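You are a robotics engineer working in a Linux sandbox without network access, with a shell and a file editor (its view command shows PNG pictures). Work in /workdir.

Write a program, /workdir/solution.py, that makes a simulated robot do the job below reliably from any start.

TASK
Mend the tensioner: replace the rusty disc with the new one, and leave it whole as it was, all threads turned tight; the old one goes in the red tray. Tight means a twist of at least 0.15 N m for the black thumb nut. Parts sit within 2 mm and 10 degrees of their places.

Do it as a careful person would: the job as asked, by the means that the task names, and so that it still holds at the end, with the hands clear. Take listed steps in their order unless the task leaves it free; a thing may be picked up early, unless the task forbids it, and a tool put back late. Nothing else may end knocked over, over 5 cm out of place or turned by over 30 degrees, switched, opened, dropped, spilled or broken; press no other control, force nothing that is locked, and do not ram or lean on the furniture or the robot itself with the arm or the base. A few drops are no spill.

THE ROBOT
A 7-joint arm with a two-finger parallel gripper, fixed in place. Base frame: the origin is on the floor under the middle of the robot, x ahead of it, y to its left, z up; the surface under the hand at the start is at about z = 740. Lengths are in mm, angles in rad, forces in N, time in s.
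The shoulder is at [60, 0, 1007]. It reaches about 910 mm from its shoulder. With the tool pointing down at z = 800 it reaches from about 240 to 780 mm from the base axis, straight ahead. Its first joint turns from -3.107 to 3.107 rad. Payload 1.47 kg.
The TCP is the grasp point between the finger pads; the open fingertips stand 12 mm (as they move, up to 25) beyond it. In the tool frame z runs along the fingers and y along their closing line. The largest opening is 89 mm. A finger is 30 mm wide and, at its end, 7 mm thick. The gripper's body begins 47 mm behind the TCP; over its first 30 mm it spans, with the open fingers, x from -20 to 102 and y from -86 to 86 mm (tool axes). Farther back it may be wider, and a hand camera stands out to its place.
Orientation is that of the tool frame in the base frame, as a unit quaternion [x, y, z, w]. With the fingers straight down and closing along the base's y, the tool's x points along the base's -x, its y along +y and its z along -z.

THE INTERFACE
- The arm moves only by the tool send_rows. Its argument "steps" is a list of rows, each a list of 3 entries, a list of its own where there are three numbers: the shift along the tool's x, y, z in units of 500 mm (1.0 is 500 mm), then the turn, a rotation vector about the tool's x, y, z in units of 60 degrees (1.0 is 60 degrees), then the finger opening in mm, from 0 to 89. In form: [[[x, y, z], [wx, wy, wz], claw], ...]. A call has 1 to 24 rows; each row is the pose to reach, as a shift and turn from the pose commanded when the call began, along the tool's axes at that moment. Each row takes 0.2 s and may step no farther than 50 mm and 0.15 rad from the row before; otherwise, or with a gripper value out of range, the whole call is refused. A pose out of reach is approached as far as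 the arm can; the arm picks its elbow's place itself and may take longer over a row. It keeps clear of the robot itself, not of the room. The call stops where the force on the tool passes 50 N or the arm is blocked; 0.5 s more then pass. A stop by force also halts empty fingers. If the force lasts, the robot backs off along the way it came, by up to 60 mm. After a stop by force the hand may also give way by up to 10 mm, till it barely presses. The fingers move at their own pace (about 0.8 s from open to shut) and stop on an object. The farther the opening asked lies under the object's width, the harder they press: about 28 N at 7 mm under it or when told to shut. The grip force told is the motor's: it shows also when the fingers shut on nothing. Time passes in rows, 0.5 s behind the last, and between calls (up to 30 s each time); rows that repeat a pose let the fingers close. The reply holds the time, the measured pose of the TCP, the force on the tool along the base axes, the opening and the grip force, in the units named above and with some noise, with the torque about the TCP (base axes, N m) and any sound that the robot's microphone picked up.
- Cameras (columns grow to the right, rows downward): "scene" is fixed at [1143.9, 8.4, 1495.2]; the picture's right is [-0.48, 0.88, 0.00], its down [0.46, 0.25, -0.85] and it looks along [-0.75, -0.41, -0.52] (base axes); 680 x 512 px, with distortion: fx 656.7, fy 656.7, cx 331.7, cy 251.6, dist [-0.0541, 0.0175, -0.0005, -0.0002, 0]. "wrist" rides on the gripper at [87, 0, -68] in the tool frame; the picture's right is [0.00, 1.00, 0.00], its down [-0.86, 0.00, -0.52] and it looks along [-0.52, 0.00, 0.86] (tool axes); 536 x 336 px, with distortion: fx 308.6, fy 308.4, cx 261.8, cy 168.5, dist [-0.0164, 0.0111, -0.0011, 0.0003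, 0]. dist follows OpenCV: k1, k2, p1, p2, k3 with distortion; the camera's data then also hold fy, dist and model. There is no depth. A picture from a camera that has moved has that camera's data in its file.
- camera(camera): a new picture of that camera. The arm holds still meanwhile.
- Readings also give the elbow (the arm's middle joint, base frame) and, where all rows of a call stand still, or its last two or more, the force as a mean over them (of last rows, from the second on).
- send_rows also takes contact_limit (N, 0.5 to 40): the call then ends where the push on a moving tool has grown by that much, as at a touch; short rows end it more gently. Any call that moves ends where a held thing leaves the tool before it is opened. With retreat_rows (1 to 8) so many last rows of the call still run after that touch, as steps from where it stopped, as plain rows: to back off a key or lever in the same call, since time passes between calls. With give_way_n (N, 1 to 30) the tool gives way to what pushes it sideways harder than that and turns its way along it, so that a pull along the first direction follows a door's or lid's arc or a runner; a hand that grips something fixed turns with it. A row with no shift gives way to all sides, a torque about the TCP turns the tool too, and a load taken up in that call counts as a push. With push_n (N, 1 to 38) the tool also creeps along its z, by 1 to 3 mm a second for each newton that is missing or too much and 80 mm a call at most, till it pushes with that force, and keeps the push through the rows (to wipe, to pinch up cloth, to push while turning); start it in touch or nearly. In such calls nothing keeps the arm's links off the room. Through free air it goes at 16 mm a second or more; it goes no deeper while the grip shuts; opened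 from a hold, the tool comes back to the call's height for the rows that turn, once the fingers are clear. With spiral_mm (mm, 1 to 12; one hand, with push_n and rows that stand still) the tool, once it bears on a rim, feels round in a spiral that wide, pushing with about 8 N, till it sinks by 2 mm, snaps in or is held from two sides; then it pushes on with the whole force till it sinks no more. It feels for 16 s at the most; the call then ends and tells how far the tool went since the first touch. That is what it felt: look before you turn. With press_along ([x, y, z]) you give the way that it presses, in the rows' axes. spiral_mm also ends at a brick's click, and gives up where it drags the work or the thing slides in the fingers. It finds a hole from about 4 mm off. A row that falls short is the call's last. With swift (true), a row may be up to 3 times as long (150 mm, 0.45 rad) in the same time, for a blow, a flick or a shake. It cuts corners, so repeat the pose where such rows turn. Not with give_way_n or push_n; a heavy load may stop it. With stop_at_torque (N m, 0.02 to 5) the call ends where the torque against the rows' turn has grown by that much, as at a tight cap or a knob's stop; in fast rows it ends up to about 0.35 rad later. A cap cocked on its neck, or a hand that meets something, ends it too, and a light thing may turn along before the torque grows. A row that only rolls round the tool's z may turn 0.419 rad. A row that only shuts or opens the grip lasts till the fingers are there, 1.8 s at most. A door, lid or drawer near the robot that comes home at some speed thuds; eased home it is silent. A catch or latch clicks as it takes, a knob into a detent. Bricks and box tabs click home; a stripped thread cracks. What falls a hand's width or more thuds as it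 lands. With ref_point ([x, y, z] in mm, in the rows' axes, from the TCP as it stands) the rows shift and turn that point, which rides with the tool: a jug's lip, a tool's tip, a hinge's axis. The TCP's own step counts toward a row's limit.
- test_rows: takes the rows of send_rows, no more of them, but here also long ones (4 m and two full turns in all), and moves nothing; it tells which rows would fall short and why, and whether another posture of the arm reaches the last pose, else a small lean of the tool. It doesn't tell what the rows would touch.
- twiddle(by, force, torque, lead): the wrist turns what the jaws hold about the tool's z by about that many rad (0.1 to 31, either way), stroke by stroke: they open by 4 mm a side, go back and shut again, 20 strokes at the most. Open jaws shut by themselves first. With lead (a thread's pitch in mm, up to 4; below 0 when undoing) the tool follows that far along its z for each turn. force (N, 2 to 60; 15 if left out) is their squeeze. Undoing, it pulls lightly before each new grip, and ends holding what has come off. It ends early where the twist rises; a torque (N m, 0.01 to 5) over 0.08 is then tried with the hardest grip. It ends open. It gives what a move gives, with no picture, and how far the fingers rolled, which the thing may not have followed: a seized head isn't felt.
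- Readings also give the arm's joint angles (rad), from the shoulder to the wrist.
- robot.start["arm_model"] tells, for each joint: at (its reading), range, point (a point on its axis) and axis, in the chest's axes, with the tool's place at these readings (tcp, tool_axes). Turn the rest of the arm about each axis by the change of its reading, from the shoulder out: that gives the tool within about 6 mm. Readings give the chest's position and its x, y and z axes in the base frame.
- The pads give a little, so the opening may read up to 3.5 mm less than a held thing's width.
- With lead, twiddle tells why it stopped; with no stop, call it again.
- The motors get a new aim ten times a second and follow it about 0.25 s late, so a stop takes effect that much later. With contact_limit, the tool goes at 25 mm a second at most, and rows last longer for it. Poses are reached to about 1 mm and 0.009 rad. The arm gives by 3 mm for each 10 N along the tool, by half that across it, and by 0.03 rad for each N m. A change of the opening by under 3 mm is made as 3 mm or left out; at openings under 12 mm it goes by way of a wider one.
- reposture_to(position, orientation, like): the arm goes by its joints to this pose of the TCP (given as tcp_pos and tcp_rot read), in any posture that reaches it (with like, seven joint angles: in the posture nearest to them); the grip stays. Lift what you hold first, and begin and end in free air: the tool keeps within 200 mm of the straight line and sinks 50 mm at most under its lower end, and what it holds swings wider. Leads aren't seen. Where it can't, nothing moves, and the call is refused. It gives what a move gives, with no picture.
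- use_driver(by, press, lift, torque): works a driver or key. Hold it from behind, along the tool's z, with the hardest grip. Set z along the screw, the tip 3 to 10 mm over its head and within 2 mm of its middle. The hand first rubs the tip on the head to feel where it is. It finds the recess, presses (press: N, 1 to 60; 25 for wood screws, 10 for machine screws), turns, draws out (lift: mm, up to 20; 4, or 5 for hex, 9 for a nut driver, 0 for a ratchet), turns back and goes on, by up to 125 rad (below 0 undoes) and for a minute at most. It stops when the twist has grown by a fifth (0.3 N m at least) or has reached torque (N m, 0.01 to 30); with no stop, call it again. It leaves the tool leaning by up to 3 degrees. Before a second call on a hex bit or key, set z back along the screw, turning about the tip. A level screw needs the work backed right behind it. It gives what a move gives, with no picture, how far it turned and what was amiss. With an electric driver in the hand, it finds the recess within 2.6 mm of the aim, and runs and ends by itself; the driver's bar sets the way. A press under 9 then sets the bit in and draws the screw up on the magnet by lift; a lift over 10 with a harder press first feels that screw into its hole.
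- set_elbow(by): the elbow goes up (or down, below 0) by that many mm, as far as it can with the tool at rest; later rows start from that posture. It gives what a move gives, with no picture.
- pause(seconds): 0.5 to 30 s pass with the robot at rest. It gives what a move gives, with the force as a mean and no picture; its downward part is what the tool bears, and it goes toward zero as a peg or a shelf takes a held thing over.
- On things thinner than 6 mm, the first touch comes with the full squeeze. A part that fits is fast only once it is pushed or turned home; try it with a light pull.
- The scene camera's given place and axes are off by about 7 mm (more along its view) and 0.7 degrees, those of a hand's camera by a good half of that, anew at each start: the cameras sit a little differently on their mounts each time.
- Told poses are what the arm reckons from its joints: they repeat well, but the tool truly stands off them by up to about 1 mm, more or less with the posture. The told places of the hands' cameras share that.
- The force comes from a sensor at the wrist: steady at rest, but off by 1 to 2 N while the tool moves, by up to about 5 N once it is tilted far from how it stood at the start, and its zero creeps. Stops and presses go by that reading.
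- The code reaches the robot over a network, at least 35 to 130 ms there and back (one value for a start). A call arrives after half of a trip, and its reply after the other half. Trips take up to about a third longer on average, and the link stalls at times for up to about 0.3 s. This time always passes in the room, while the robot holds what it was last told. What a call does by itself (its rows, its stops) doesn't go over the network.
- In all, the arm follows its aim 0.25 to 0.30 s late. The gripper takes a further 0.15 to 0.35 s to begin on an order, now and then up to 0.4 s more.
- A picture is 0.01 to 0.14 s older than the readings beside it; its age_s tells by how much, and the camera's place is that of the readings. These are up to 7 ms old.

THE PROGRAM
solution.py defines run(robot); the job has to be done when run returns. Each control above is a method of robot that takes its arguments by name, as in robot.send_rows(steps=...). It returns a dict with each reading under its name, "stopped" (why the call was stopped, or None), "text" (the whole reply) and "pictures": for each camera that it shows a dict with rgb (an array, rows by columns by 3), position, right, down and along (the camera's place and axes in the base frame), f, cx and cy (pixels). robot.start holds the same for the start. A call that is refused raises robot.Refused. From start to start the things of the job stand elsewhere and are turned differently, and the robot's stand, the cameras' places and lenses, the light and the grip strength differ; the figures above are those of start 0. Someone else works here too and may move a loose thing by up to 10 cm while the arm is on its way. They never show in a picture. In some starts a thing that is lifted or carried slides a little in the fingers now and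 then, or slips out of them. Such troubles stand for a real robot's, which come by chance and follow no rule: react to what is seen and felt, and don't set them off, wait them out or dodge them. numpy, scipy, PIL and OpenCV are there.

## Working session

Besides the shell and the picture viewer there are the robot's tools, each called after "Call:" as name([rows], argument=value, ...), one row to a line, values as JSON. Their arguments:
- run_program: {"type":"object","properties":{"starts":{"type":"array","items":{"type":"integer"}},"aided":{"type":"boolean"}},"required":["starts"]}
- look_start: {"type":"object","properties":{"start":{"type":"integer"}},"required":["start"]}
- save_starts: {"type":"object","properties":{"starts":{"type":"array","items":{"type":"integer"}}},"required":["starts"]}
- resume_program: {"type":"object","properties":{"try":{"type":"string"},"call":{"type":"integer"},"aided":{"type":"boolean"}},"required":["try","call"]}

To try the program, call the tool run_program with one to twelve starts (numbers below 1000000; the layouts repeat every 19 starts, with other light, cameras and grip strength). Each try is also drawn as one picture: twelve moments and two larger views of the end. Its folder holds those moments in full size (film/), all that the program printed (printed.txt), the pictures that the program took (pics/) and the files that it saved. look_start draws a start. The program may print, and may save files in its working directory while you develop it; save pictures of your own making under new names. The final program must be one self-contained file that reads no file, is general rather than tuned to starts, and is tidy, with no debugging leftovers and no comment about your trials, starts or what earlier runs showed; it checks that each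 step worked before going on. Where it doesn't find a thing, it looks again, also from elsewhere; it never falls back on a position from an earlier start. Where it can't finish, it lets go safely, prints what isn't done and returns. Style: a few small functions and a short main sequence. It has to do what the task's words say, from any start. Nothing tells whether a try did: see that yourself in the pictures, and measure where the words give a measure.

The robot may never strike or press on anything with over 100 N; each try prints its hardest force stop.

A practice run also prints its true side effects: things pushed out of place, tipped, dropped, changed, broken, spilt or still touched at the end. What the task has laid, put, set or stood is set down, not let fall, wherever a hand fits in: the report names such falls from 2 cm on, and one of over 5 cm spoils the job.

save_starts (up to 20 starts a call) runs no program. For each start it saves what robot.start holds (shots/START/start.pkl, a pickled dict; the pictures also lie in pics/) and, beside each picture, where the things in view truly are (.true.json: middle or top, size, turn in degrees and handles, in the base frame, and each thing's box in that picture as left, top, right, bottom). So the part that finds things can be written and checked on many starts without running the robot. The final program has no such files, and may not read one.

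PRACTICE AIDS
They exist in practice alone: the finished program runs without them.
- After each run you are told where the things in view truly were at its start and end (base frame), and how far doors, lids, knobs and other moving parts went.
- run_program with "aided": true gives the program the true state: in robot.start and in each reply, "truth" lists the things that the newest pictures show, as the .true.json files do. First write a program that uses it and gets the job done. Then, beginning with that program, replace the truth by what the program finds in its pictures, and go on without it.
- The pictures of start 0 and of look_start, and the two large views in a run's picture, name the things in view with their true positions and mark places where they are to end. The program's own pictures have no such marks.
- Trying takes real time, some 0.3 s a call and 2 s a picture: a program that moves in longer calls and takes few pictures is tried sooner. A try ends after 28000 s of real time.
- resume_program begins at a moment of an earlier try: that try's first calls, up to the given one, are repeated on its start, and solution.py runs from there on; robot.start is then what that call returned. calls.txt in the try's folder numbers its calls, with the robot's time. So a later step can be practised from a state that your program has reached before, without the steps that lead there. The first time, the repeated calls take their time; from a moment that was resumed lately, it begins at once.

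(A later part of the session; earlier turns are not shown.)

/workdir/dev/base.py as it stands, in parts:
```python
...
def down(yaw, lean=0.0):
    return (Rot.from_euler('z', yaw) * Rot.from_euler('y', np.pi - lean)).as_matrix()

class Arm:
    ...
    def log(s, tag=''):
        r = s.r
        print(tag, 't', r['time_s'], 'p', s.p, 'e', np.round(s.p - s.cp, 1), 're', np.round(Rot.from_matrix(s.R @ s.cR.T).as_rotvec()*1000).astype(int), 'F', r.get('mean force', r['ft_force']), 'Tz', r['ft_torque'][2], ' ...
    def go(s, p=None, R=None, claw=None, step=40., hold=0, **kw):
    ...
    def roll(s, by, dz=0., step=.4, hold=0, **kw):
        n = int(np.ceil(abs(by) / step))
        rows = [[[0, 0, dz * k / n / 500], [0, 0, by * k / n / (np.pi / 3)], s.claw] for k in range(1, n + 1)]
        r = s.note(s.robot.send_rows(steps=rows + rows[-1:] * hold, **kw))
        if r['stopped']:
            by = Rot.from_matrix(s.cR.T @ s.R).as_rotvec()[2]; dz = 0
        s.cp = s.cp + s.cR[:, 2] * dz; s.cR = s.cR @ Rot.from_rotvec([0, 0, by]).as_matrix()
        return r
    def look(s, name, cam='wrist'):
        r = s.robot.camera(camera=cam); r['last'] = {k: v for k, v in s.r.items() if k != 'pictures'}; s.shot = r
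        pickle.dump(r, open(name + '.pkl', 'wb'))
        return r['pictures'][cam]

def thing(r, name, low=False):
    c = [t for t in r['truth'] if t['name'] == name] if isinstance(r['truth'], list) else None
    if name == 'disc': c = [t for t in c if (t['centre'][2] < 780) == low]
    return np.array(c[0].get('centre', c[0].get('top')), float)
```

```bash
cd /workdir; grep -v "^back" $(ls -d runs/*/ | tail -1)printed.txt | cut -c1-200
```

```text
over t 2.4 p [502.1 174.8 899.7] e [ 0.1 -0.2 -0.3] re [ 4 -1 -1] F [0.0, -0.3, 0.1] Tz 0.02 w 36.5 ff 0.0 j7 -1.614  
at t 3.8 p [501.5 175.  856.4] e [-0.5  0.  -0.1] re [ 4 -1  2] F [-0.09, 0.07, -0.13] Tz 0.0 w 36.5 ff 0.1 j7 -1.648  
grip t 7.6 p [502.  174.6 856.2] e [ 0.  -0.4 -0.3] re [-4  1 -1] F [-1.75, -0.43, 0.43] Tz 0.0 w 25.9 ff 26.4 j7 1.407  
  loosen t 8.8 p [502.  174.6 856.2] e [ 0.  -0.4 -0.3] re [-2  1  0] F [-2.57, -1.14, 0.83] Tz -0.02 w 25.9 ff 26.5 j7 1.356  
  loosen t 10.0 p [502.  174.6 856.2] e [ 0.  -0.4 -0.3] re [-2  1  2] F [-0.76, -0.13, 0.15] Tz -0.01 w 25.9 ff 26.2 j7 1.307  
  loosen t 11.2 p [502.1 174.6 856.2] e [ 0.1 -0.4 -0.3] re [-2  1 -4] F [-0.16, -0.12, 0.01] Tz -0.01 w 25.9 ff 26.0 j7 1.267  
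  loosen t 12.4 p [502.1 174.6 856.2] e [ 0.1 -0.4 -0.3] re [-2  1  3] F [-0.14, -0.16, -0.06] Tz 0.0 w 25.9 ff 25.9 j7 1.213  
turn 0 t 15.0 p [501.4 175.6 856.5] e [-0.6  0.6 -0.5] re [-1  6 -1] F [-2.24, 1.2, 0.74] Tz 0.03 w 25.9 ff 25.8 j7 -1.646  
grip t 20.1 p [501.6 175.2 857.2] e [-0.4  0.2  0.2] re [-1 -2  2] F [-1.33, -0.58, 0.26] Tz 0.01 w 25.9 ff 27.6 j7 1.407  
turn 1 t 22.6 p [501.5 174.8 857.5] e [-0.5 -0.2  0. ] re [2 3 2] F [0.81, -0.28, 0.11] Tz 0.04 w 25.9 ff 28.2 j7 -1.651  
grip t 27.7 p [501.5 175.  857.5] e [-0.5  0.   0. ] re [-3 -1 -1] F [-0.81, -0.36, 0.26] Tz 0.02 w 25.9 ff 28.1 j7 1.428  
turn 2 t 30.3 p [501.5 175.  857.9] e [-0.5  0.  -0.1] re [ 1  4 -2] F [-0.02, -0.39, -0.1] Tz 0.04 w 25.9 ff 27.7 j7 -1.644  
grip t 35.1 p [501.4 175.2 858.3] e [-0.6  0.2  0.3] re [ 1 -3 -1] F [-0.34, -0.22, -0.02] Tz 0.01 w 25.9 ff 27.8 j7 1.428  
turn 3 t 37.7 p [501.5 175.2 858.8] e [-0.5  0.2  0.3] re [-1  3 -1] F [0.53, -0.55, 0.15] Tz 0.03 w 25.9 ff 27.7 j7 -1.63  
grip t 42.7 p [501.5 175.  858. ] e [-0.5  0.  -0.5] re [ 1 -3 -5] F [0.05, -0.16, 0.14] Tz 0.01 w 25.9 ff 27.8 j7 1.426  
turn 4 t 45.3 p [501.5 175.3 858.4] e [-0.5  0.3 -0.6] re [2 3 2] F [-0.08, 0.0, 0.18] Tz 0.03 w 25.9 ff 28.3 j7 -1.641  
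grip t 50.1 p [501.5 175.1 858.9] e [-0.5  0.1 -0.1] re [-1 -2 -1] F [-0.84, -0.16, 0.16] Tz 0.0 w 25.9 ff 28.3 j7 1.426  
turn 5 t 52.7 p [501.6 175.  859.3] e [-0.4  0.  -0.2] re [-1  3  2] F [-0.03, -0.48, -0.16] Tz 0.04 w 25.9 ff 28.2 j7 -1.639  
grip t 57.8 p [501.8 175.2 859.8] e [-0.2  0.2  0.3] re [-2  1 -2] F [-0.23, -0.06, 0.19] Tz 0.01 w 25.9 ff 27.7 j7 1.424  
turn 6 t 60.4 p [501.8 175.1 860.2] e [-0.2  0.1  0.2] re [1 4 2] F [0.26, -0.17, -0.09] Tz 0.01 w 25.9 ff 27.7 j7 -1.644  
grip t 65.4 p [501.8 174.9 859.8] e [-0.2 -0.1 -0.2] re [ 1 -3 -2] F [-0.19, -0.1, 0.06] Tz 0.01 w 25.9 ff 27.7 j7 1.435  
turn 7 t 68.0 p [501.7 175.3 860.2] e [-0.3  0.3 -0.3] re [0 0 1] F [0.36, -0.05, 0.09] Tz 0.04 w 25.9 ff 27.8 j7 -1.628  
grip t 72.8 p [501.8 174.6 860.2] e [-0.2 -0.4 -0.3] re [ 1  2 -5] F [-1.19, -0.66, 0.38] Tz 0.0 w 25.9 ff 27.8 j7 1.431  
turn 8 t 75.4 p [501.7 175.1 860.6] e [-0.3  0.1 -0.4] re [ 2  6 -1] F [-1.52, 1.26, 0.05] Tz 0.03 w 25.9 ff 28.4 j7 -1.637  
grip t 80.5 p [501.8 174.8 860.7] e [-0.2 -0.2 -0.3] re [-1 -2 -2] F [-0.1, -0.1, -0.05] Tz 0.01 w 25.9 ff 28.0 j7 1.428  
turn 9 t 83.9 p [501.8 175.  861.1] e [-0.2  0.  -0.4] re [-1  6 -1] F [0.32, 0.17, 0.04] Tz 0.03 w 25.9 ff 27.8 j7 -1.641  
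grip t 89.7 p [502.  174.6 861. ] e [ 0.  -0.4 -0.5] re [-1  3 -1] F [-0.28, -0.16, 0.16] Tz 0.0 w 25.9 ff 28.3 j7 1.438  
turn 10 t 92.3 p [501.6 175.3 861.3] e [-0.4  0.3 -0.7] re [1 4 5] F [-1.81, 1.58, 0.43] Tz 0.01 w 25.9 ff 27.7 j7 -1.641  
  pull t 94.1 p [501.6 175.3 861.3] e [-0.4  0.3 -2.2] re [1 4 2] F [-0.11, 2.68, -3.64] Tz 0.01 w 25.9 ff 28.2 j7 -1.639  
grip t 99.7 p [501.6 175.1 861.6] e [-0.4  0.1 -0.4] re [ 1 -3 -1] F [-0.79, -0.47, 0.21] Tz 0.0 w 25.9 ff 27.6 j7 1.431  
turn 11 t 102.3 p [502.  174.9 862.2] e [ 0.  -0.1 -0.3] re [-2  1 -2] F [-0.57, -0.93, 0.19] Tz 0.04 w 25.9 ff 27.8 j7 -1.639  
  pull t 104.2 p [502.  174.9 862.2] e [ 0.  -0.1 -1.8] re [ 1  2 -2] F [0.57, 0.09, -2.64] Tz 0.04 w 25.9 ff 27.9 j7 -1.639  
grip t 109.8 p [501.9 174.9 862.7] e [-0.1 -0.1  0.2] re [ 2 -1 -5] F [-0.21, -0.16, 0.31] Tz -0.01 w 25.9 ff 27.6 j7 1.442  
turn 12 t 112.4 p [501.9 175.1 862.9] e [-0.1  0.1 -0.1] re [-2  1 -2] F [0.0, 0.28, -0.08] Tz 0.0 w 25.9 ff 28.2 j7 -1.628  
  pull t 114.2 p [502.  175.1 863.9] e [ 0.   0.1 -0.6] re [-2  1 -2] F [0.09, 0.02, -0.08] Tz 0.01 w 25.9 ff 27.8 j7 -1.627  
lift t 115.4 p [502.  175.3 889.6] e [ 0.   0.3 -0.4] re [-2  1 -2] F [0.3, -0.2, -0.1] Tz 0.02 w 25.9 ff 27.6 j7 -1.609  
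   truth [('black thu', [502.0, 175.0, 870.0], 115.0, 0)]
   truth [('black thu', [535.0, 436.0, 803.0], 115.0, 1)]
above t 119.8 p [533.8 434.5 793.1] e [-0.3 -0.4 -0.4] re [ 1 -3 -2] F [0.34, 0.13, -0.44] Tz 0.01 w 25.9 ff 27.8 j7 -1.309  
down t 121.6 p [534.4 434.8 784.2] e [ 0.3 -0.1  1.2] re [ 1 -3 -2] F [-0.3, -0.4, 2.1] Tz 0.0 w 25.9 ff 27.7 j7 -1.311  
open t 122.8 p [534.5 434.6 783.1] e [ 0.4 -0.3  0.1] re [ 1 -3 -2] F [-0.02, -0.24, 0.91] Tz 0.01 w 35.5 ff 0.1 j7 -1.311  
   truth [('black thu', [535.0, 435.0, 765.0], 115.0, 0)]
at cone spring t 129.4 p [501.5 174.9 839.6] e [-0.5 -0.1  0.1] re [ 2 -1  2] F [0.22, -0.2, -0.04] Tz 0.01 w 29.4 ff 0.3 j7 -1.658  
grip t 131.3 p [502.2 175.7 839.4] e [ 0.2  0.7 -0.1] re [ 2 -1  2] F [0.02, -0.25, 0.01] Tz 0.01 w 19.2 ff 28.0 j7 -1.658  
lift t 133.1 p [501.9 174.6 889.5] e [-0.1 -0.4 -0.5] re [ 2 -1  2] F [0.1, -0.1, -0.3] Tz 0.0 w 19.2 ff 27.8 j7 -1.618  
   truth [('cone spri', [503.0, 175.0, 873.0], -66.0, 0)]
   truth [('cone spri', [474.0, 436.0, 805.0], -66.0, 0)]
above t 137.6 p [473.9 436.  793.2] e [-0.2  0.  -0.3] re [ 2 -1  2] F [0.28, 0.07, -0.21] Tz 0.02 w 19.2 ff 27.9 j7 -1.241  
down t 139.4 p [473.9 436.5 782.9] e [-0.2  0.5  0.9] re [ 2 -1  2] F [-0.2, 0.0, 1.2] Tz 0.01 w 19.2 ff 27.9 j7 -1.243  
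open t 140.8 p [473.9 436.1 781.5] e [-0.2  0.1 -0.5] re [ 2 -1  2] F [0.0, -0.06, 1.14] Tz 0.0 w 30.1 ff 0.1 j7 -1.243  
   truth [('cone spri', [474.0, 437.0, 766.0], -66.0, 0)]
at brass pressure washer t 147.5 p [502.  175.2 831.3] e [ 0.   0.2 -0.7] re [-1 -2 -1] F [0.25, -0.02, 0.05] Tz 0.01 w 33.3 ff 0.0 j7 -1.649  
grip t 149.3 p [502.  175.2 831.4] e [ 0.   0.2 -0.6] re [-1 -2 -1] F [0.03, -0.08, 0.28] Tz 0.01 w 22.4 ff 27.6 j7 -1.649  
lift t 151.2 p [501.9 175.1 890.1] e [-0.1  0.1  0.1] re [-1 -4 -1] F [0.1, -0.6, 0.2] Tz 0.0 w 22.4 ff 28.2 j7 -1.606  
   truth [('brass pre', [503.0, 175.0, 869.0], -66.0, 0)]
   truth [('brass pre', [534.0, 375.0, 800.0], -66.0, 0)]
above t 155.4 p [532.9 374.9 792.9] e [-0.1 -0.  -0.6] re [-2 -3 -1] F [0.28, -0.23, -0.59] Tz 0.01 w 22.4 ff 27.8 j7 -1.395  
down t 157.0 p [533.5 375.  787.7] e [0. 0. 0.] re [-2 -3 -1] F [-0.1, -0.2, 0.4] Tz 0.02 w 22.4 ff 27.6 j7 -1.396 stopped in row 5: the force on the tool changed by as much a 
open t 158.2 p [533.5 375.  787.8] e [0.  0.  0.1] re [-2 -3 -1] F [0.13, -0.09, 0.17] Tz 0.02 w 32.0 ff 0.1 j7 -1.396  
   truth [('brass pre', [534.0, 374.0, 762.0], -66.0, 0)]
at disc t 165.0 p [501.6 174.9 826.9] e [-0.4 -0.1 -0.1] re [-1 -2 -1] F [0.21, -0.14, -0.08] Tz 0.01 w 38.1 ff 0.0 j7 -1.662  
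grip t 166.7 p [501.7 174.9 827. ] e [-0.3 -0.1  0. ] re [-1 -4 -1] F [0.15, -0.13, 0.35] Tz 0.01 w 28.2 ff 28.0 j7 -1.662  
lift t 168.8 p [501.9 175.2 889.9] e [-0.1  0.2 -0.1] re [-1 -2 -1] F [0.2, 0.0, -0.2] Tz 0.01 w 28.2 ff 27.0 j7 -1.609  
   truth [('disc', [472.0, 316.0, 760.0], 89.0, 0), ('disc', [502.0, 176.0, 867.0], -66.0, 180)]
   truth [('disc', [472.0, 316.0, 760.0], 89.0, 0), ('disc', [473.0, 377.0, 799.0], -66.0, 180)]
above t 172.9 p [472.4 376.3 793.5] e [-0.6  0.3  0. ] re [-2 -3 -1] F [-0.01, 0.22, -0.21] Tz 0.01 w 28.2 ff 27.8 j7 -1.297  
down t 174.5 p [472.8 376.3 787.4] e [0. 0. 0.] re [-2 -3 -1] F [0.3, 0.0, 0.5] Tz 0.01 w 28.2 ff 27.8 j7 -1.299 stopped in row 5: the force on the tool changed by as much a 
open t 175.7 p [472.8 376.3 787.3] e [ 0.   0.  -0.1] re [-2 -3 -1] F [0.12, 0.02, 0.19] Tz 0.01 w 37.8 ff 0.0 j7 -1.299  
   truth [('disc', [472.0, 316.0, 760.0], 89.0, 0), ('disc', [473.0, 376.0, 760.0], -66.0, 180)]
at rusty disc t 182.4 p [501.7 174.9 820.3] e [-0.3 -0.1 -0.2] re [-2 -3 -1] F [0.28, -0.18, 0.05] Tz 0.01 w 37.8 ff 0.1 j7 -1.66  
grip t 184.2 p [501.8 174.9 820.4] e [-0.2 -0.1 -0.1] re [-1 -2 -1] F [0.08, -0.09, 0.38] Tz 0.01 w 28.2 ff 27.2 j7 -1.66  
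   truth [('rusty dis', [502.0, 175.0, 870.0], -66.0, 1)]
tray t 191.2 p [524.1  -8.7 768.6] e [0. 0. 0.] re [-1 -4 -1] F [0.1, 0.1, 0.0] Tz 0.02 w 28.2 ff 28.2 j7 -2.175 stopped in row 8: the force on the tool changed by as much a 
   truth [('rusty dis', [525.0, -8.0, 746.0], -66.0, 0)]
at disc t 200.5 p [471.3 314.9 780.7] e [-0.7 -1.1  0.2] re [-2 -3 -1] F [0.19, -0.03, 0.06] Tz 0.01 w 37.8 ff 0.1 j7 -1.377  
grip t 202.3 p [472.4 315.7 780.6] e [ 0.4 -0.3  0.1] re [-2 -3 -1] F [0.25, -0.2, 0.13] Tz 0.01 w 28.2 ff 28.2 j7 -1.377  
lift t 205.2 p [471.6 315.4 890.5] e [-0.4 -0.6  0.5] re [-2 -3 -1] F [0.1, 0.0, -0.2] Tz 0.01 w 28.2 ff 27.6 j7 -1.33  
   truth [('disc', [472.0, 315.0, 870.0], 89.0, 0), ('disc', [473.0, 376.0, 760.0], -66.0, 180)]
   truth [('disc', [502.0, 174.0, 878.0], 89.0, 0), ('disc', [473.0, 376.0, 760.0], -66.0, 180)]
above t 208.7 p [501.3 174.1 870.7] e [-0.7 -0.9  0.2] re [3 1 2] F [0.35, 0.19, -0.36] Tz 0.01 w 28.2 ff 27.6 j7 -1.614  
down t 215.1 p [501.9 174.6 820.8] e [-0.1 -0.4  1.8] re [ 2 -1  2] F [-0.3, 0.1, 2.6] Tz 0.0 w 28.2 ff 27.3 j7 -1.667  
open t 216.3 p [501.8 174.4 818.5] e [-0.2 -0.6 -0.5] re [3 1 2] F [-0.11, -0.05, 1.17] Tz 0.0 w 38.1 ff 0.0 j7 -1.669  
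   truth [('disc', [502.0, 175.0, 800.0], 89.0, 0), ('disc', [473.0, 376.0, 760.0], -66.0, 180)]
at disc t 223.2 p [472.9 375.7 783.3] e [-0.1 -0.3  0.3] re [3 1 2] F [0.21, -0.01, 0.03] Tz 0.01 w 38.1 ff 0.1 j7 -1.297  
grip t 225.0 p [472.9 375.7 783.5] e [-0.1 -0.3  0.5] re [ 2 -1  2] F [0.2, -0.07, 0.31] Tz 0.01 w 28.2 ff 27.8 j7 -1.297  
lift t 227.8 p [472.4 375.6 890.8] e [-0.6 -0.4  0.8] re [3 1 2] F [0.1, 0.0, -0.3] Tz 0.0 w 28.2 ff 28.1 j7 -1.26  
   truth [('disc', [502.0, 175.0, 800.0], 89.0, 0), ('disc', [473.0, 375.0, 867.0], -66.0, 180)]
   truth [('disc', [502.0, 175.0, 800.0], 89.0, 0), ('disc', [503.0, 175.0, 875.0], -66.0, 180)]
above t 233.4 p [502.4 174.4 870.8] e [ 0.4 -0.6  0.3] re [3 1 2] F [0.22, 0.0, 0.01] Tz 0.01 w 28.2 ff 28.3 j7 -1.614  
down t 237.1 p [501.6 175.2 843.9] e [0. 0. 0.] re [3 1 2] F [-0.2, 0.9, 0.2] Tz 0.01 w 28.2 ff 28.0 j7 -1.648 stopped in row 16: the force on the tool changed by as much  
open t 238.3 p [502.1 174.4 844.1] e [ 0.5 -0.8  0.2] re [3 1 2] F [-0.11, 0.4, 0.09] Tz 0.0 w 37.8 ff 0.1 j7 -1.649  
   truth [('disc', [502.0, 175.0, 800.0], 89.0, 0), ('disc', [502.0, 175.0, 804.0], -63.0, 180)]
at brass pressure washer t 244.4 p [533.1 374.4 784.5] e [ 0.1 -0.5  0.5] re [ 2 -1  2] F [0.01, -0.16, -0.06] Tz 0.01 w 31.7 ff 0.0 j7 -1.377  
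grip t 246.1 p [533.1 374.4 784.6] e [ 0.1 -0.5  0.6] re [ 2 -1  2] F [-0.02, -0.03, 0.14] Tz 0.01 w 22.4 ff 27.6 j7 -1.377  
lift t 248.9 p [533.  373.8 890.8] e [-0.  -1.1  0.8] re [ 2 -1  2] F [-0.1, 0.1, 0.0] Tz 0.0 w 22.4 ff 27.5 j7 -1.358  
   truth [('brass pre', [533.0, 374.0, 868.0], -66.0, 1)]
   truth [('brass pre', [503.0, 174.0, 876.0], -66.0, 1)]
above t 252.8 p [502.1 173.7 870.8] e [ 0.1 -1.3  0.3] re [ 2 -1  2] F [0.31, 0.24, -0.68] Tz 0.0 w 22.4 ff 28.3 j7 -1.62  
down t 254.3 p [502.  175.2 866.8] e [0. 0. 0.] re [3 1 2] F [-0.3, -0.1, 0.4] Tz 0.02 w 22.4 ff 28.2 j7 -1.62 stopped in row 5: the force on the tool changed by as much a 
open t 255.5 p [502.8 174.3 866.7] e [ 0.8 -0.9 -0.1] re [3 1 2] F [-0.12, 0.06, 0.14] Tz 0.01 w 32.0 ff 0.0 j7 -1.623  
   truth [('brass pre', [501.0, 175.0, 810.0], -74.0, 0)]
at cone spring t 261.4 p [474.2 435.3 783.4] e [ 0.1 -0.7 -0.1] re [3 1 2] F [0.19, -0.04, -0.08] Tz 0.01 w 29.1 ff 0.1 j7 -1.19  
grip t 263.2 p [474.2 435.3 783.4] e [ 0.1 -0.7 -0.1] re [3 1 2] F [0.08, -0.15, 0.09] Tz 0.0 w 19.2 ff 28.1 j7 -1.19  
lift t 266.1 p [474.2 435.1 890.3] e [ 0.1 -0.9  0.3] re [ 2 -1  2] F [0.0, -0.2, -0.2] Tz 0.0 w 19.2 ff 27.7 j7 -1.187  
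   truth [('cone spri', [474.0, 436.0, 873.0], -66.0, 1)]
   truth [('cone spri', [502.0, 175.0, 881.0], -66.0, 1)]
above t 270.2 p [502.  173.5 870.7] e [ 0.  -1.5  0.2] re [3 1 2] F [0.38, -0.1, -0.39] Tz 0.0 w 19.2 ff 27.8 j7 -1.613  
down t 274.5 p [502.6 174.1 840.1] e [0. 0. 0.] re [3 1 2] F [0.1, -0.1, 0.4] Tz 0.02 w 19.2 ff 28.1 j7 -1.628 stopped in row 17: the force on the tool changed by as much  
open t 275.7 p [502.6 174.1 840. ] e [ 0.   0.  -0.1] re [3 1 2] F [0.05, -0.14, 0.17] Tz 0.01 w 30.1 ff 0.1 j7 -1.628  
   truth [('cone spri', [502.0, 175.0, 822.0], -66.0, 0)]
at black thumb nut t 282.0 p [533.5 434.7 784.9] e [-0.6 -0.2  0.4] re [ 2 -1  2] F [0.11, -0.03, -0.26] Tz 0.01 w 35.8 ff 0.1 j7 -1.243  
grip t 283.8 p [533.5 434.8 785.1] e [-0.6 -0.1  0.6] re [ 2 -1  2] F [-0.04, -0.18, 0.17] Tz 0.01 w 25.9 ff 26.8 j7 -1.243  
lift t 286.6 p [533.6 434.6 889.7] e [-0.5 -0.3 -0.3] re [ 2 -1  2] F [-0.1, 0.0, -0.1] Tz 0.01 w 25.9 ff 26.9 j7 -1.243  
   truth [('black thu', [534.0, 435.0, 870.0], 115.0, 1)]
   truth [('black thu', [502.0, 175.0, 878.0], 115.0, 1)]
above t 290.8 p [501.4 175.1 870. ] e [-0.6  0.1 -0.5] re [ 4 -1  2] F [-0.04, 0.15, -0.47] Tz 0.01 w 25.9 ff 26.5 j7 -1.6  
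down t 292.4 p [501.5 175.3 863.5] e [0. 0. 0.] re [3 1 2] F [-0.5, -0.3, 0.7] Tz 0.02 w 25.9 ff 26.6 j7 -1.602 stopped in row 5: the force on the tool changed by as much a 
press t 293.6 p [501.5 175.3 863.5] e [0. 0. 1.] re [3 1 2] F [-0.89, -0.42, 2.52] Tz 0.01 w 25.9 ff 26.2 j7 -1.602  
screw 0 t 297.8 p [501.9 174.8 863.1] e [ 0.4 -0.5  1.1] re [-1 -2 -5] F [-0.59, -0.07, 2.9] Tz 0.03 w 25.9 ff 26.4 j7 1.517  
   truth [('black thu', [502.0, 175.0, 843.0], -65.0, 0)]
screw 1 t 307.0 p [501.8 174.7 861.7] e [ 0.3 -0.6  0.2] re [-2  1  2] F [-0.14, -0.02, -0.12] Tz -0.02 w 25.9 ff 27.5 j7 1.497  
   truth [('black thu', [502.0, 175.0, 842.0], 115.0, 0)]
screw 2 t 316.3 p [501.7 174.7 860.7] e [ 0.2 -0.6 -0.3] re [-2  1  2] F [-0.24, -0.6, 0.13] Tz -0.02 w 25.9 ff 28.1 j7 1.504  
   truth [('black thu', [502.0, 175.0, 842.0], -65.0, 0)]
screw 3 t 325.7 p [501.8 174.9 860.4] e [ 0.3 -0.4 -0.1] re [-3 -1  5] F [-0.25, 0.16, 0.05] Tz -0.02 w 25.9 ff 27.6 j7 1.51  
screw 4 t 334.7 p [501.7 175.1 859.9] e [ 0.2 -0.2 -0.1] re [-4  1  2] F [-0.01, 0.06, 0.13] Tz -0.02 w 25.9 ff 27.8 j7 1.501  
screw 5 t 344.0 p [501.9 175.2 859.5] e [ 0.4 -0.1  0. ] re [-2  1  2] F [0.02, -0.13, 0.03] Tz -0.02 w 25.9 ff 28.0 j7 1.508  
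screw 6 t 353.2 p [501.8 175.4 859.3] e [0.3 0.1 0.3] re [-2  1 -1] F [0.13, 0.18, -0.23] Tz -0.02 w 25.9 ff 27.6 j7 1.513  
screw 7 t 362.2 p [501.8 174.9 858.4] e [ 0.3 -0.4 -0.1] re [-2  1 -1] F [0.07, 0.33, 0.01] Tz 0.0 w 25.9 ff 28.2 j7 1.503  
screw 8 t 371.5 p [501.8 174.8 857.5] e [ 0.3 -0.5 -0.5] re [-6 -1 -1] F [-0.16, 0.24, 0.08] Tz -0.01 w 25.9 ff 27.7 j7 1.513  
screw 9 t 380.7 p [502.  174.6 857.7] e [ 0.5 -0.7  0.2] re [-2  1 -1] F [-0.37, 0.24, 0.29] Tz -0.02 w 25.9 ff 27.4 j7 1.496  
screw 10 t 389.7 p [501.8 175.1 857. ] e [ 0.3 -0.2  0. ] re [-2  1  2] F [0.0, -0.16, -0.02] Tz -0.01 w 25.9 ff 27.8 j7 1.501  
screw 11 t 399.1 p [501.9 174.9 856.7] e [ 0.4 -0.4 -0.3] re [-3  2  0] F [0.4, 0.3, -0.2] Tz 0.0 w 25.9 ff 27.9 j7 1.484 stopped in row 17: the torque grew by the amount asked; the  
time_s: 399.1
tcp_pos: [501.9, 174.9, 856.7]
tcp_rot: [0.83, -0.558, 0.0, 0.002]
ft_force: [0.4, 0.3, -0.2]
ft_torque: [0.01, 0.0, 0.0]
gripper_width: 25.9
finger_force: 27.9
joint angles: [0.805, 0.185, -0.438, 2.175, 0.106, 0.805, 1.484]
elbow: [145.9, 57.1, 1286.0]
joints allow a turn about the tool's z of: [1.571, -4.538]
chest position: [0.0, 0.0, 1007.0]
chest axes: [[1.0, 0.0, 0.0], [0.0, 1.0, 0.0], [0.0, 0.0, 1.0]]
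stopped in row 17: the torque grew by the amount asked; the commanded pose is now the measured one
rest t 400.6 p [501.9 174.9 856.6] e [ 0.4 -0.4 -0.4] re [-2  1  0] F [-0.02, -0.02, -0.03] Tz 0.03 w 25.9 ff 28.0 j7 1.484  
tighten t 402.0 p [501.9 174.8 856.6] e [ 0.4 -0.5 -0.4] re [-2  1  1] F [0.09, -0.28, 0.03] Tz 0.08 w 25.9 ff 27.5 j7 1.52  
tighten t 403.4 p [501.9 174.8 856.6] e [ 0.4 -0.5 -0.4] re [-2  1  4] F [0.2, -0.42, -0.1] Tz 0.06 w 25.9 ff 27.7 j7 1.559  
tighten t 404.9 p [501.9 174.8 856.6] e [ 0.4 -0.5 -0.4] re [-2  1  4] F [0.24, -0.34, -0.02] Tz 0.07 w 25.9 ff 27.4 j7 1.597  
tighten t 406.3 p [501.9 174.9 856.6] e [ 0.4 -0.4 -0.4] re [-2  1  1] F [0.27, -0.43, 0.15] Tz 0.07 w 25.9 ff 27.8 j7 1.641  
tighten t 407.7 p [501.9 174.9 856.6] e [ 0.4 -0.4 -0.4] re [-2  1  1] F [0.14, -0.21, 0.16] Tz 0.1 w 25.9 ff 28.4 j7 1.679  
tighten t 409.1 p [501.9 174.8 856.6] e [ 0.4 -0.5 -0.4] re [-3  3  2] F [0.0, -0.12, 0.19] Tz 0.09 w 25.9 ff 27.7 j7 1.719  
   truth [('black thu', [502.0, 175.0, 837.0], 102.0, 0)]
```

```bash
cd /workdir; ls runs/005_start5/*.pkl | xargs -n1 basename | tr '\n' ' '; python3 -c "
import cv2,numpy as np,pickle
n=['black thumb nut_hover765','cone spring_hover765','brass pressure washer_hover765','disc_hover765','black thumb nut_put765','cone spring_grip815','brass pressure washer_grip807','disc_grip802','rusty disc_grip796','rusty_lift','disc_grip756','tray','disc_hover842','brass pressure washer_hover842','cone spring_hover842','black thumb nut_hover842']
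ims=[pickle.load(open(f'runs/005_start5/{x}.pkl','rb'))['pictures']['wrist']['rgb'][70:290,140:390,::-1] for x in n]
im=cv2.resize(np.vstack([np.hstack(ims[i:i+4]) for i in range(0,16,4)]),None,fx=2,fy=2,interpolation=cv2.INTER_CUBIC)
cv2.imwrite('pics/a.png',((im/255.)**.75*255).astype(np.uint8))
"
```

```text
black thumb nut_grip760.pkl black thumb nut_hover765.pkl black thumb nut_hover842.pkl black thumb nut_lift.pkl black thumb nut_put765.pkl brass pressure washer_grip759.pkl brass pressure washer_grip807.pkl brass pressure washer_hover765.pkl brass pressure washer_hover842.pkl brass pressure washer_lift.pkl brass pressure washer_put765.pkl brass pressure washer_put842.pkl cone spring_grip759.pkl cone spring_grip815.pkl cone spring_hover765.pkl cone spring_hover842.pkl cone spring_lift.pkl cone spring_put765.pkl cone spring_put842.pkl disc_grip756.pkl disc_grip758.pkl disc_grip802.pkl disc_hover765.pkl disc_hover842.pkl disc_lift.pkl disc_put765.pkl disc_put842.pkl end.pkl rusty disc_grip796.pkl rusty_lift.pkl screw.pkl tray.pkl 
```

View /workdir/pics/a.png

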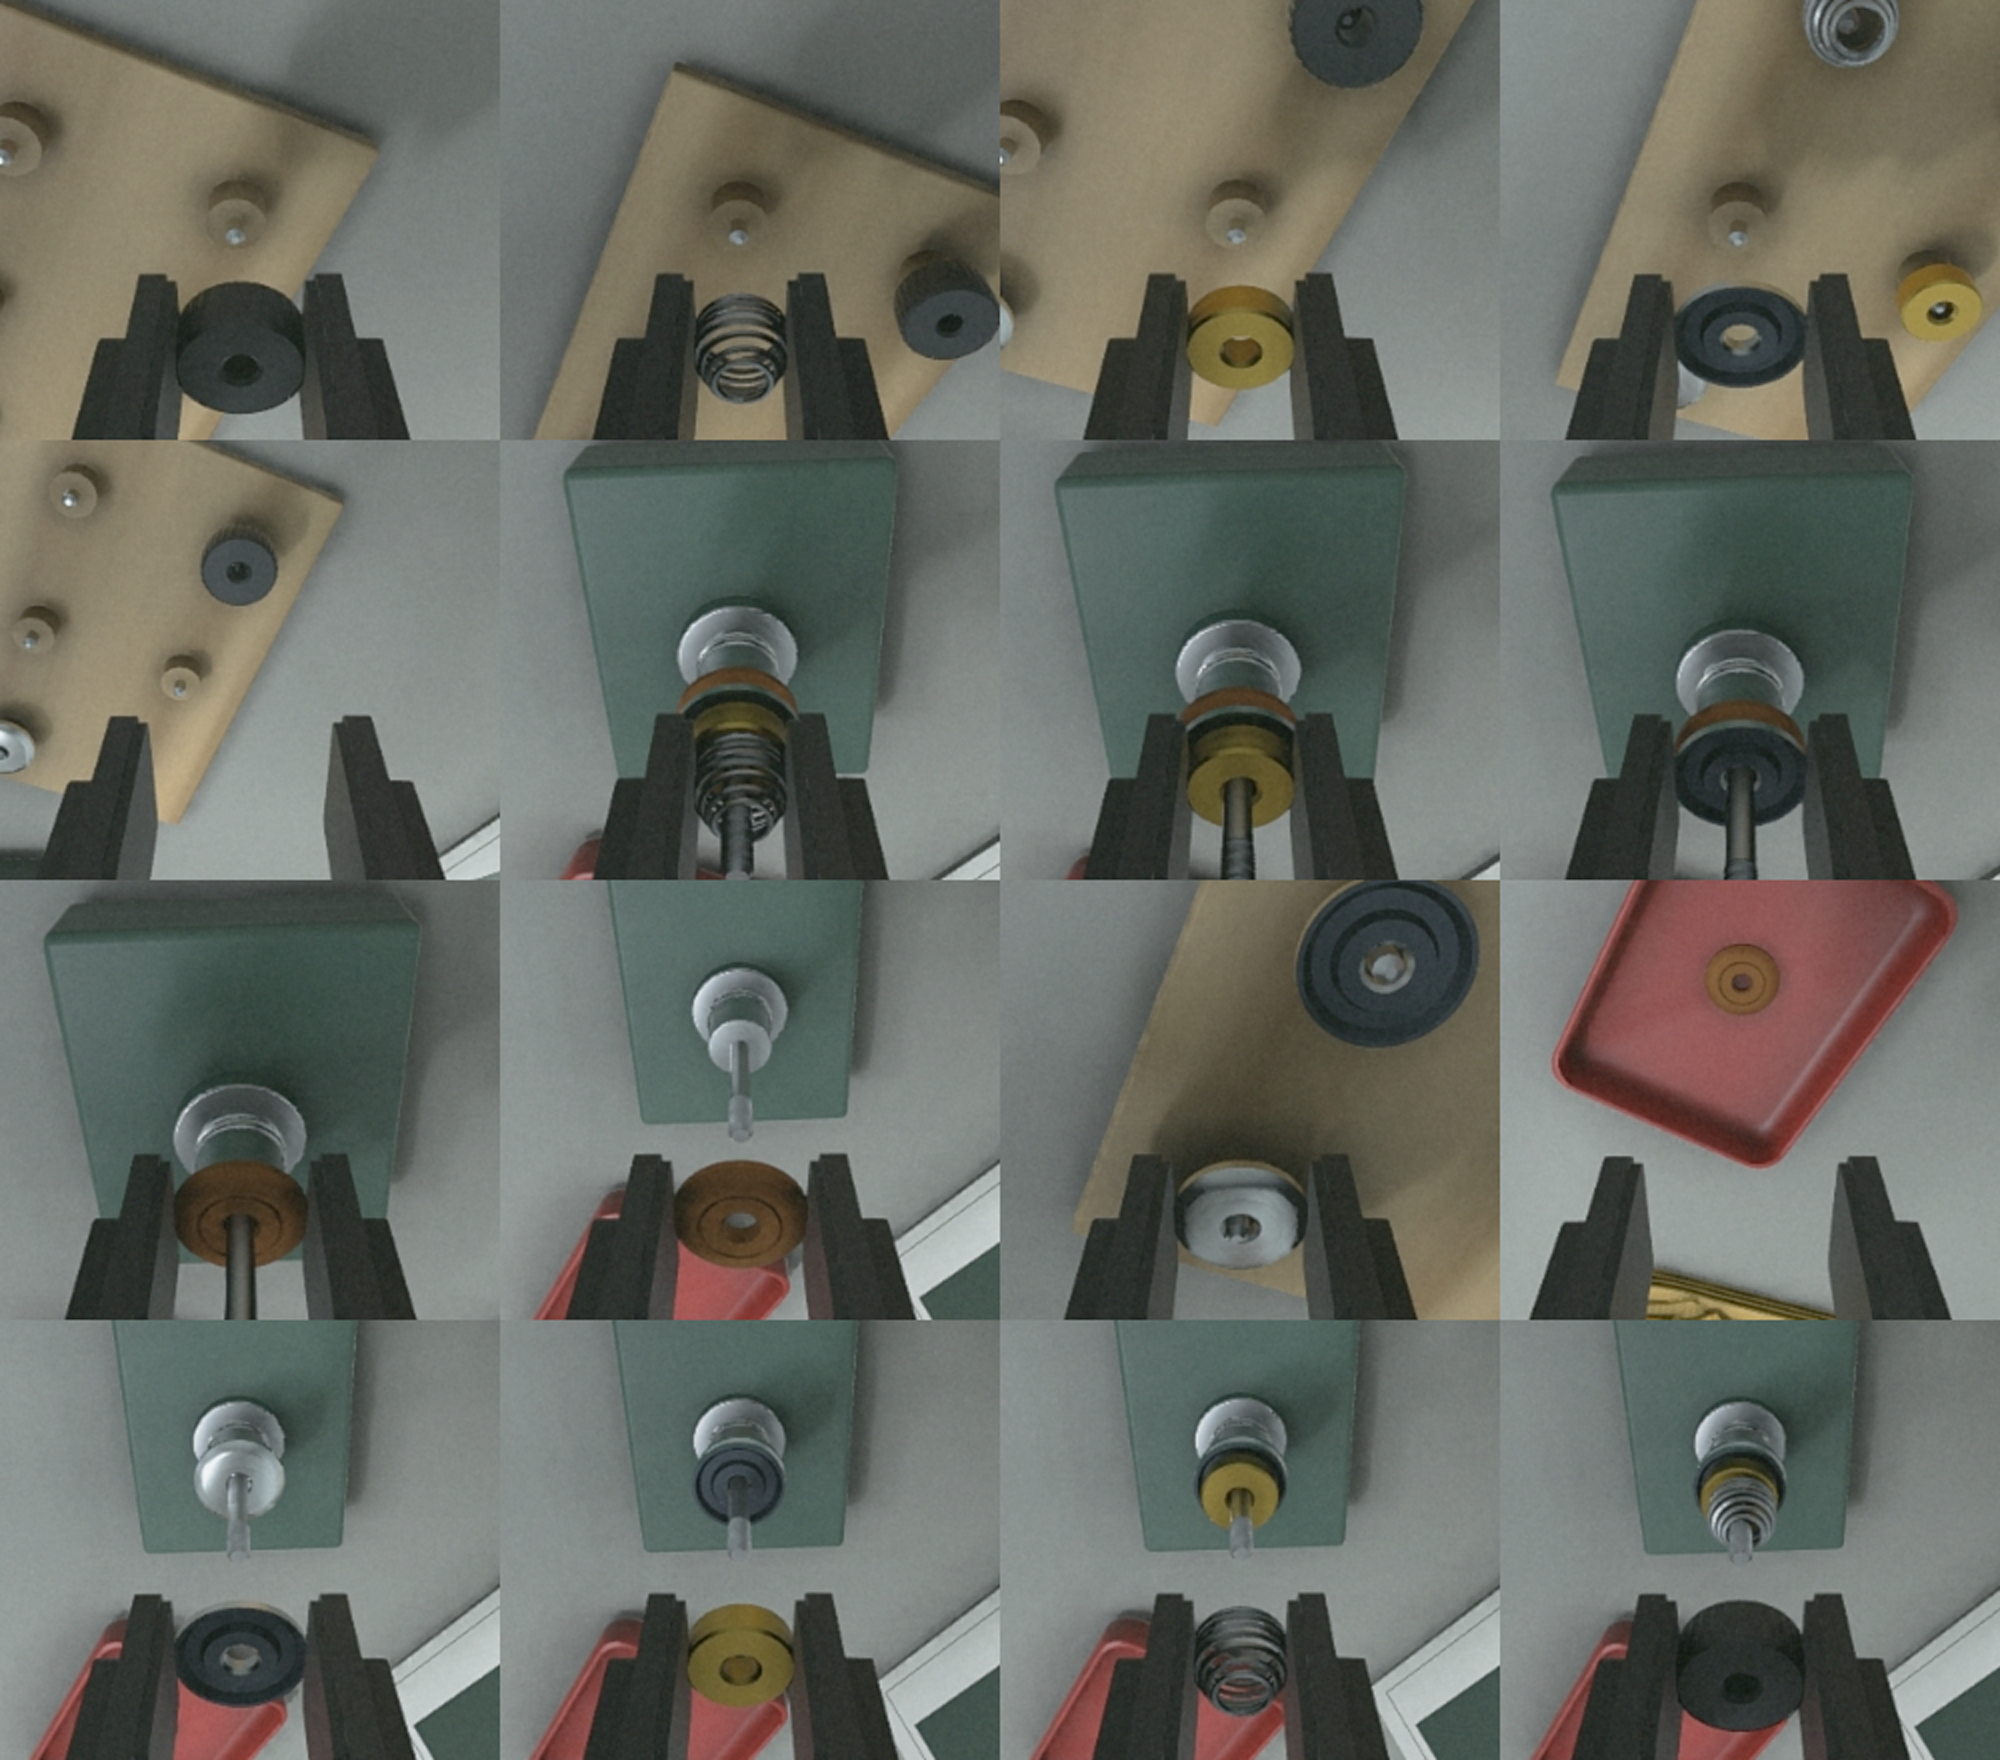

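```bash
cd /workdir; cat > dev/e4.py <<'EOF'
TIP = 24.5
def tr(a, tag, *names):
    a.look(tag)
    print('   truth', [(t['name'][:9], t['centre'], t['yaw'], t['tilt']) for t in a.shot['truth'] if t['name'] in names and 'centre' in t])
def run(robot):
    a = Arm(robot)
    b = thing(robot.start, 'rusty disc')[:2]; d = thing(robot.start, 'disc', True)
    yaw = np.arctan2(b[1], b[0] - 60) - 1.57
    R0 = down(yaw)
    for tgt in ([*b, 900], [*d[:2], 880], [*b, 875]):
        tgt = np.array(tgt, float)
        a.go(tgt, R0, claw=36); a.log('go')
        for i in range(2): a.go(hold=1); a.log(' hold')
        for i in range(4):
            a.go(a.cp + (tgt - a.p) * .8); print('   corr', np.round(a.p - tgt, 1), np.round(a.cp - tgt, 1))
    a.go([*b, 832 + TIP]); a.log('at')
    a.go(claw=15); a.log('grip')
    for i in range(14):
        a.roll(.15, hold=2); print('  ', a.r['joint angles'][6], a.r['ft_torque'][2], a.r.get('mean torque'), a.r['stopped'], [l for l in a.r['text'].split('\n') if 'sound' in l or 'hear' in l])
    print(a.r['text'])
    a.go(claw=36); tr(a, 'x', 'black thumb nut', 'green service block')
    a.go(claw=15)
    p = a.cp.copy()
    for k in (1, 2, 3, 4, 6): a.go(p + a.cR[:, 1] * k, hold=2); a.log('side')
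    a.go(claw=36); tr(a, 'x', 'black thumb nut', 'green service block')
    a.go([*b, 890], claw=36)
    a.go(R=R0); a.go(claw=50); a.go([*b, 860]); a.go(claw=60); a.go([*b, 830]); a.go(claw=60)
    a.go([*b, 890])
    q = b + a.cR[:2, 0] * 0
    dy = np.radians([t for t in robot.start['truth'] if t['name'] == 'disc' and t['centre'][2] < 780][0]['yaw'])
    B = np.array([[np.cos(dy), -np.sin(dy)], [np.sin(dy), np.cos(dy)]])
    q = d[:2] + B @ [0, -55]
    a.go([*q, 890], claw=16); a.go([*q, 778]); a.go([*q, 765], step=2, contact_limit=3); a.log('board')
    a.go([*q, 890])
    by = np.radians([t for t in robot.start['truth'] if t['name'] == 'green service block'][0]['yaw'])
    a.go([*b, 890], down(by + np.pi/2 if np.cos(by + np.pi/2 - yaw) > 0 else by - np.pi/2), claw=60); a.go([*b, 815]); a.go([*b, 780], step=2, contact_limit=3); a.log('block')
    a.go([*b, 890])
EOF
cat dev/base.py dev/e4.py > solution.py
```

```text
(no output)
```

Call:
run_program(starts=[5], aided=true)

```text
start 5: the program ran to its end; ended at 75 s after 63 calls; force stops 0; side effects: none; picture: runs/006_start5/film.png
truly, at the start (base frame, mm): green service block middle [502.0, 175.0, 791.0], turned -66.0 degrees; disc middle [472.0, 316.0, 760.0], turned 89.0 degrees; disc middle [502.0, 175.0, 804.0], turned -66.0 degrees; brass pressure washer middle [502.0, 175.0, 810.0], turned -66.0 degrees; cone spring middle [502.0, 175.0, 822.0], turned -66.0 degrees; black thumb nut middle [502.0, 175.0, 837.0], turned -66.0 degrees; rusty disc middle [502.0, 175.0, 800.0], turned -66.0 degrees; red tray top [524.0, -9.0, 744.0], turned -98.0 degrees; peg board middle [503.0, 375.0, 752.0], turned -91.0 degrees; red tray middle [524.0, -9.0, 751.0], turned -98.0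 degrees; tensioner leaflet middle [775.0, 228.0, 873.0], turned -108.0 degrees
truly, at the end (base frame, mm): green service block middle [502.0, 175.0, 791.0], turned -66.0 degrees; disc middle [472.0, 316.0, 760.0], turned 89.0 degrees; disc middle [502.0, 175.0, 804.0], turned -66.0 degrees; brass pressure washer middle [502.0, 175.0, 810.0], turned -67.0 degrees; cone spring middle [502.0, 175.0, 822.0], turned -67.0 degrees; black thumb nut middle [502.0, 175.0, 837.0], turned -104.0 degrees; rusty disc middle [502.0, 175.0, 800.0], turned -66.0 degrees; red tray top [524.0, -9.0, 744.0], turned -98.0 degrees; red tray middle [524.0, -9.0, 751.0], turned -98.0 degrees; peg board middle [503.0, 375.0, 752.0], turned -91.0 degrees; tensioner leaflet middle [775.0, 228.0, 873.0], turned -108.0 degrees
5.5] e [-0.2 -0.5  0.5] re [ 3 -2  2] F [-0.17, 0.09, -0.08] Tz 0.02 w 36.5 ff 0.0 j7 -1.625  
   corr [ 0.7  0.5 -0.6] [ 0.2  0.4 -0.4]
   corr [ 0.  -0.4  0.5] [-0.4  0.   0.1]
   corr [-0.1 -0.3  0.3] [-0.4  0.3 -0.3]
   corr [ 0.1  0.7 -0.6] [-0.3  0.6 -0.6]
at t 22.0 p [502.4 175.4 857. ] e [0.4 0.4 0.5] re [ 4 -1  2] F [-0.2, 0.1, 0.1] Tz 0.02 w 36.5 ff 0.1 j7 -1.655  
grip t 23.2 p [501.6 175.2 857. ] e [-0.4  0.2  0.5] re [3 1 2] F [-1.56, -0.51, 0.55] Tz 0.01 w 25.9 ff 26.2 j7 -1.655  
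   -1.506 0.05 None None []
   -1.361 0.14 None None []
   -1.211 0.09 None None []
   -1.066 0.24 None None []
   -0.916 0.2 None None []
   -0.771 0.17 None None []
   -0.623 0.09 None None []
   -0.471 0.16 None None []
   -0.33 0.29 None None []
   -0.178 0.26 None None []
   -0.031 0.16 None None []
   0.117 0.26 None None []
   0.25 0.17 None None []
   0.4 0.23 None None []
time_s: 40.1
tcp_pos: [502.4, 174.8, 856.8]
tcp_rot: [0.997, -0.072, 0.003, 0.0]
ft_force: [1.0, -0.1, -0.2]
mean force: [0.05, -0.68, 0.05]
ft_torque: [0.05, -0.09, 0.23]
gripper_width: 25.9
finger_force: 26.7
joint angles: [1.0, 0.204, -0.639, 2.178, 0.166, 0.801, 0.4]
elbow: [141.0, 67.9, 1285.1]
joints allow a turn about the tool's z of: [3.142, -3.491]
chest position: [0.0, 0.0, 1007.0]
chest axes: [[1.0, 0.0, 0.0], [0.0, 1.0, 0.0], [0.0, 0.0, 1.0]]
   truth [('green ser', [502.0, 175.0, 791.0], -66.0, 0), ('black thu', [502.0, 175.0, 837.0], -104.0, 0)]
side t 44.0 p [502.3 174.9 856.9] e [0.5 0.9 0.4] re [ 0 -6 -1] F [2.02, 1.27, -0.02] Tz 0.03 w 25.9 ff 28.2 j7 0.41  
side t 45.2 p [502.3 174.8 856.9] e [0.6 1.8 0.4] re [ 2 -6 -1] F [0.95, 2.76, 0.01] Tz -0.02 w 25.9 ff 28.3 j7 0.407  
side t 46.4 p [502.2 174.8 857. ] e [0.7 2.8 0.5] re [-1 -8 -1] F [2.69, 4.2, -0.06] Tz 0.03 w 25.9 ff 28.1 j7 0.408  
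side t 47.6 p [501.8 174.6 857.1] e [0.4 3.6 0.6] re [ 0 -6  3] F [2.41, 6.1, -0.08] Tz 0.02 w 25.9 ff 28.0 j7 0.407  
side t 48.9 p [501.6 174.  857.4] e [0.5 4.9 0.9] re [ 3 -8  5] F [2.44, 7.4, -0.11] Tz 0.08 w 25.9 ff 28.0 j7 0.401  
   truth [('green ser', [502.0, 175.0, 791.0], -66.0, 0), ('black thu', [502.0, 175.0, 837.0], -104.0, 0)]
board t 65.6 p [526.8 314.6 772.6] e [0. 0. 0.] re [3 1 2] F [0.0, -0.2, 0.5] Tz 0.01 w 15.7 ff 0.3 j7 -1.531 stopped in row 6: the force on the tool changed by as much a 
block t 73.4 p [502.2 175.  797.1] e [0. 0. 0.] re [ 0 -2 -2] F [-0.3, 0.1, 0.2] Tz 0.01 w 60.2 ff 0.0 j7 -0.265 stopped in row 11: the force on the tool changed by as much
```

```bash
cd /workdir; head -52 $(ls -d runs/*/ | tail -1)printed.txt | cut -c1-170
```

```text
go t 2.4 p [502.1 174.8 899.7] e [ 0.1 -0.2 -0.3] re [ 4 -1 -1] F [0.0, -0.3, 0.1] Tz 0.02 w 36.5 ff 0.0 j7 -1.614  
 hold t 3.4 p [502.2 174.8 899.8] e [ 0.2 -0.2 -0.2] re [ 4 -1  2] F [-0.02, -0.1, -0.03] Tz 0.01 w 36.5 ff 0.1 j7 -1.618  
 hold t 4.4 p [502.2 174.8 899.8] e [ 0.2 -0.2 -0.2] re [ 4 -1  2] F [-0.02, -0.09, -0.02] Tz 0.02 w 36.5 ff 0.1 j7 -1.618  
   corr [ 0.2 -0.2 -0.2] [-0.2  0.2  0.2]
   corr [-0.5  0.4 -0.5] [-0.3  0.3  0.3]
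   corr [ 0.1 -0.5  0.8] [0.1 0.  0.7]
   corr [-0.6  0.4 -0.2] [0.  0.4 0.1]
go t 9.2 p [472.3 316.6 879.9] e [ 0.3  0.6 -0.1] re [ 1 -3  2] F [-0.2, 0.1, 0.4] Tz 0.02 w 36.5 ff 0.1 j7 -1.356  
 hold t 10.2 p [472.  316.2 879.9] e [ 0.   0.2 -0.1] re [ 3 -2  2] F [-0.19, -0.02, 0.11] Tz 0.01 w 36.5 ff 0.0 j7 -1.36  
 hold t 11.2 p [472.1 316.2 879.8] e [ 0.1  0.2 -0.2] re [ 3 -2  2] F [-0.19, -0.04, 0.14] Tz 0.01 w 36.5 ff 0.1 j7 -1.36  
   corr [ 0.1  0.2 -0.2] [-0.1 -0.2  0.2]
   corr [-0.1  0.2  0.8] [-0.2 -0.3  0.3]
   corr [ 0.3  0.1 -0.2] [-0.1 -0.5 -0.3]
   corr [ 0.3  0.1 -0.2] [-0.3 -0.6 -0.2]
go t 15.8 p [501.6 174.3 875.4] e [-0.4 -0.7  0.4] re [ 6 -2  5] F [-0.2, 0.3, 0.0] Tz 0.02 w 36.5 ff 0.0 j7 -1.628  
 hold t 16.9 p [501.8 174.5 875.5] e [-0.2 -0.5  0.5] re [ 4 -1  2] F [-0.16, 0.11, -0.07] Tz 0.02 w 36.5 ff 0.0 j7 -1.625  
 hold t 17.9 p [501.8 174.5 875.5] e [-0.2 -0.5  0.5] re [ 3 -2  2] F [-0.17, 0.09, -0.08] Tz 0.02 w 36.5 ff 0.0 j7 -1.625  
   corr [ 0.7  0.5 -0.6] [ 0.2  0.4 -0.4]
   corr [ 0.  -0.4  0.5] [-0.4  0.   0.1]
   corr [-0.1 -0.3  0.3] [-0.4  0.3 -0.3]
   corr [ 0.1  0.7 -0.6] [-0.3  0.6 -0.6]
at t 22.0 p [502.4 175.4 857. ] e [0.4 0.4 0.5] re [ 4 -1  2] F [-0.2, 0.1, 0.1] Tz 0.02 w 36.5 ff 0.1 j7 -1.655  
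grip t 23.2 p [501.6 175.2 857. ] e [-0.4  0.2  0.5] re [3 1 2] F [-1.56, -0.51, 0.55] Tz 0.01 w 25.9 ff 26.2 j7 -1.655  
   -1.506 0.05 None None []
   -1.361 0.14 None None []
   -1.211 0.09 None None []
   -1.066 0.24 None None []
   -0.916 0.2 None None []
   -0.771 0.17 None None []
   -0.623 0.09 None None []
   -0.471 0.16 None None []
   -0.33 0.29 None None []
   -0.178 0.26 None None []
   -0.031 0.16 None None []
   0.117 0.26 None None []
   0.25 0.17 None None []
   0.4 0.23 None None []
time_s: 40.1
tcp_pos: [502.4, 174.8, 856.8]
tcp_rot: [0.997, -0.072, 0.003, 0.0]
ft_force: [1.0, -0.1, -0.2]
mean force: [0.05, -0.68, 0.05]
ft_torque: [0.05, -0.09, 0.23]
gripper_width: 25.9
finger_force: 26.7
joint angles: [1.0, 0.204, -0.639, 2.178, 0.166, 0.801, 0.4]
elbow: [141.0, 67.9, 1285.1]
joints allow a turn about the tool's z of: [3.142, -3.491]
chest position: [0.0, 0.0, 1007.0]
chest axes: [[1.0, 0.0, 0.0], [0.0, 1.0, 0.0], [0.0, 0.0, 1.0]]
   truth [('green ser', [502.0, 175.0, 791.0], -66.0, 0), ('black thu', [502.0, 175.0, 837.0], -104.0, 0)]
side t 44.0 p [502.3 174.9 856.9] e [0.5 0.9 0.4] re [ 0 -6 -1] F [2.02, 1.27, -0.02] Tz 0.03 w 25.9 ff 28.2 j7 0.41  
```

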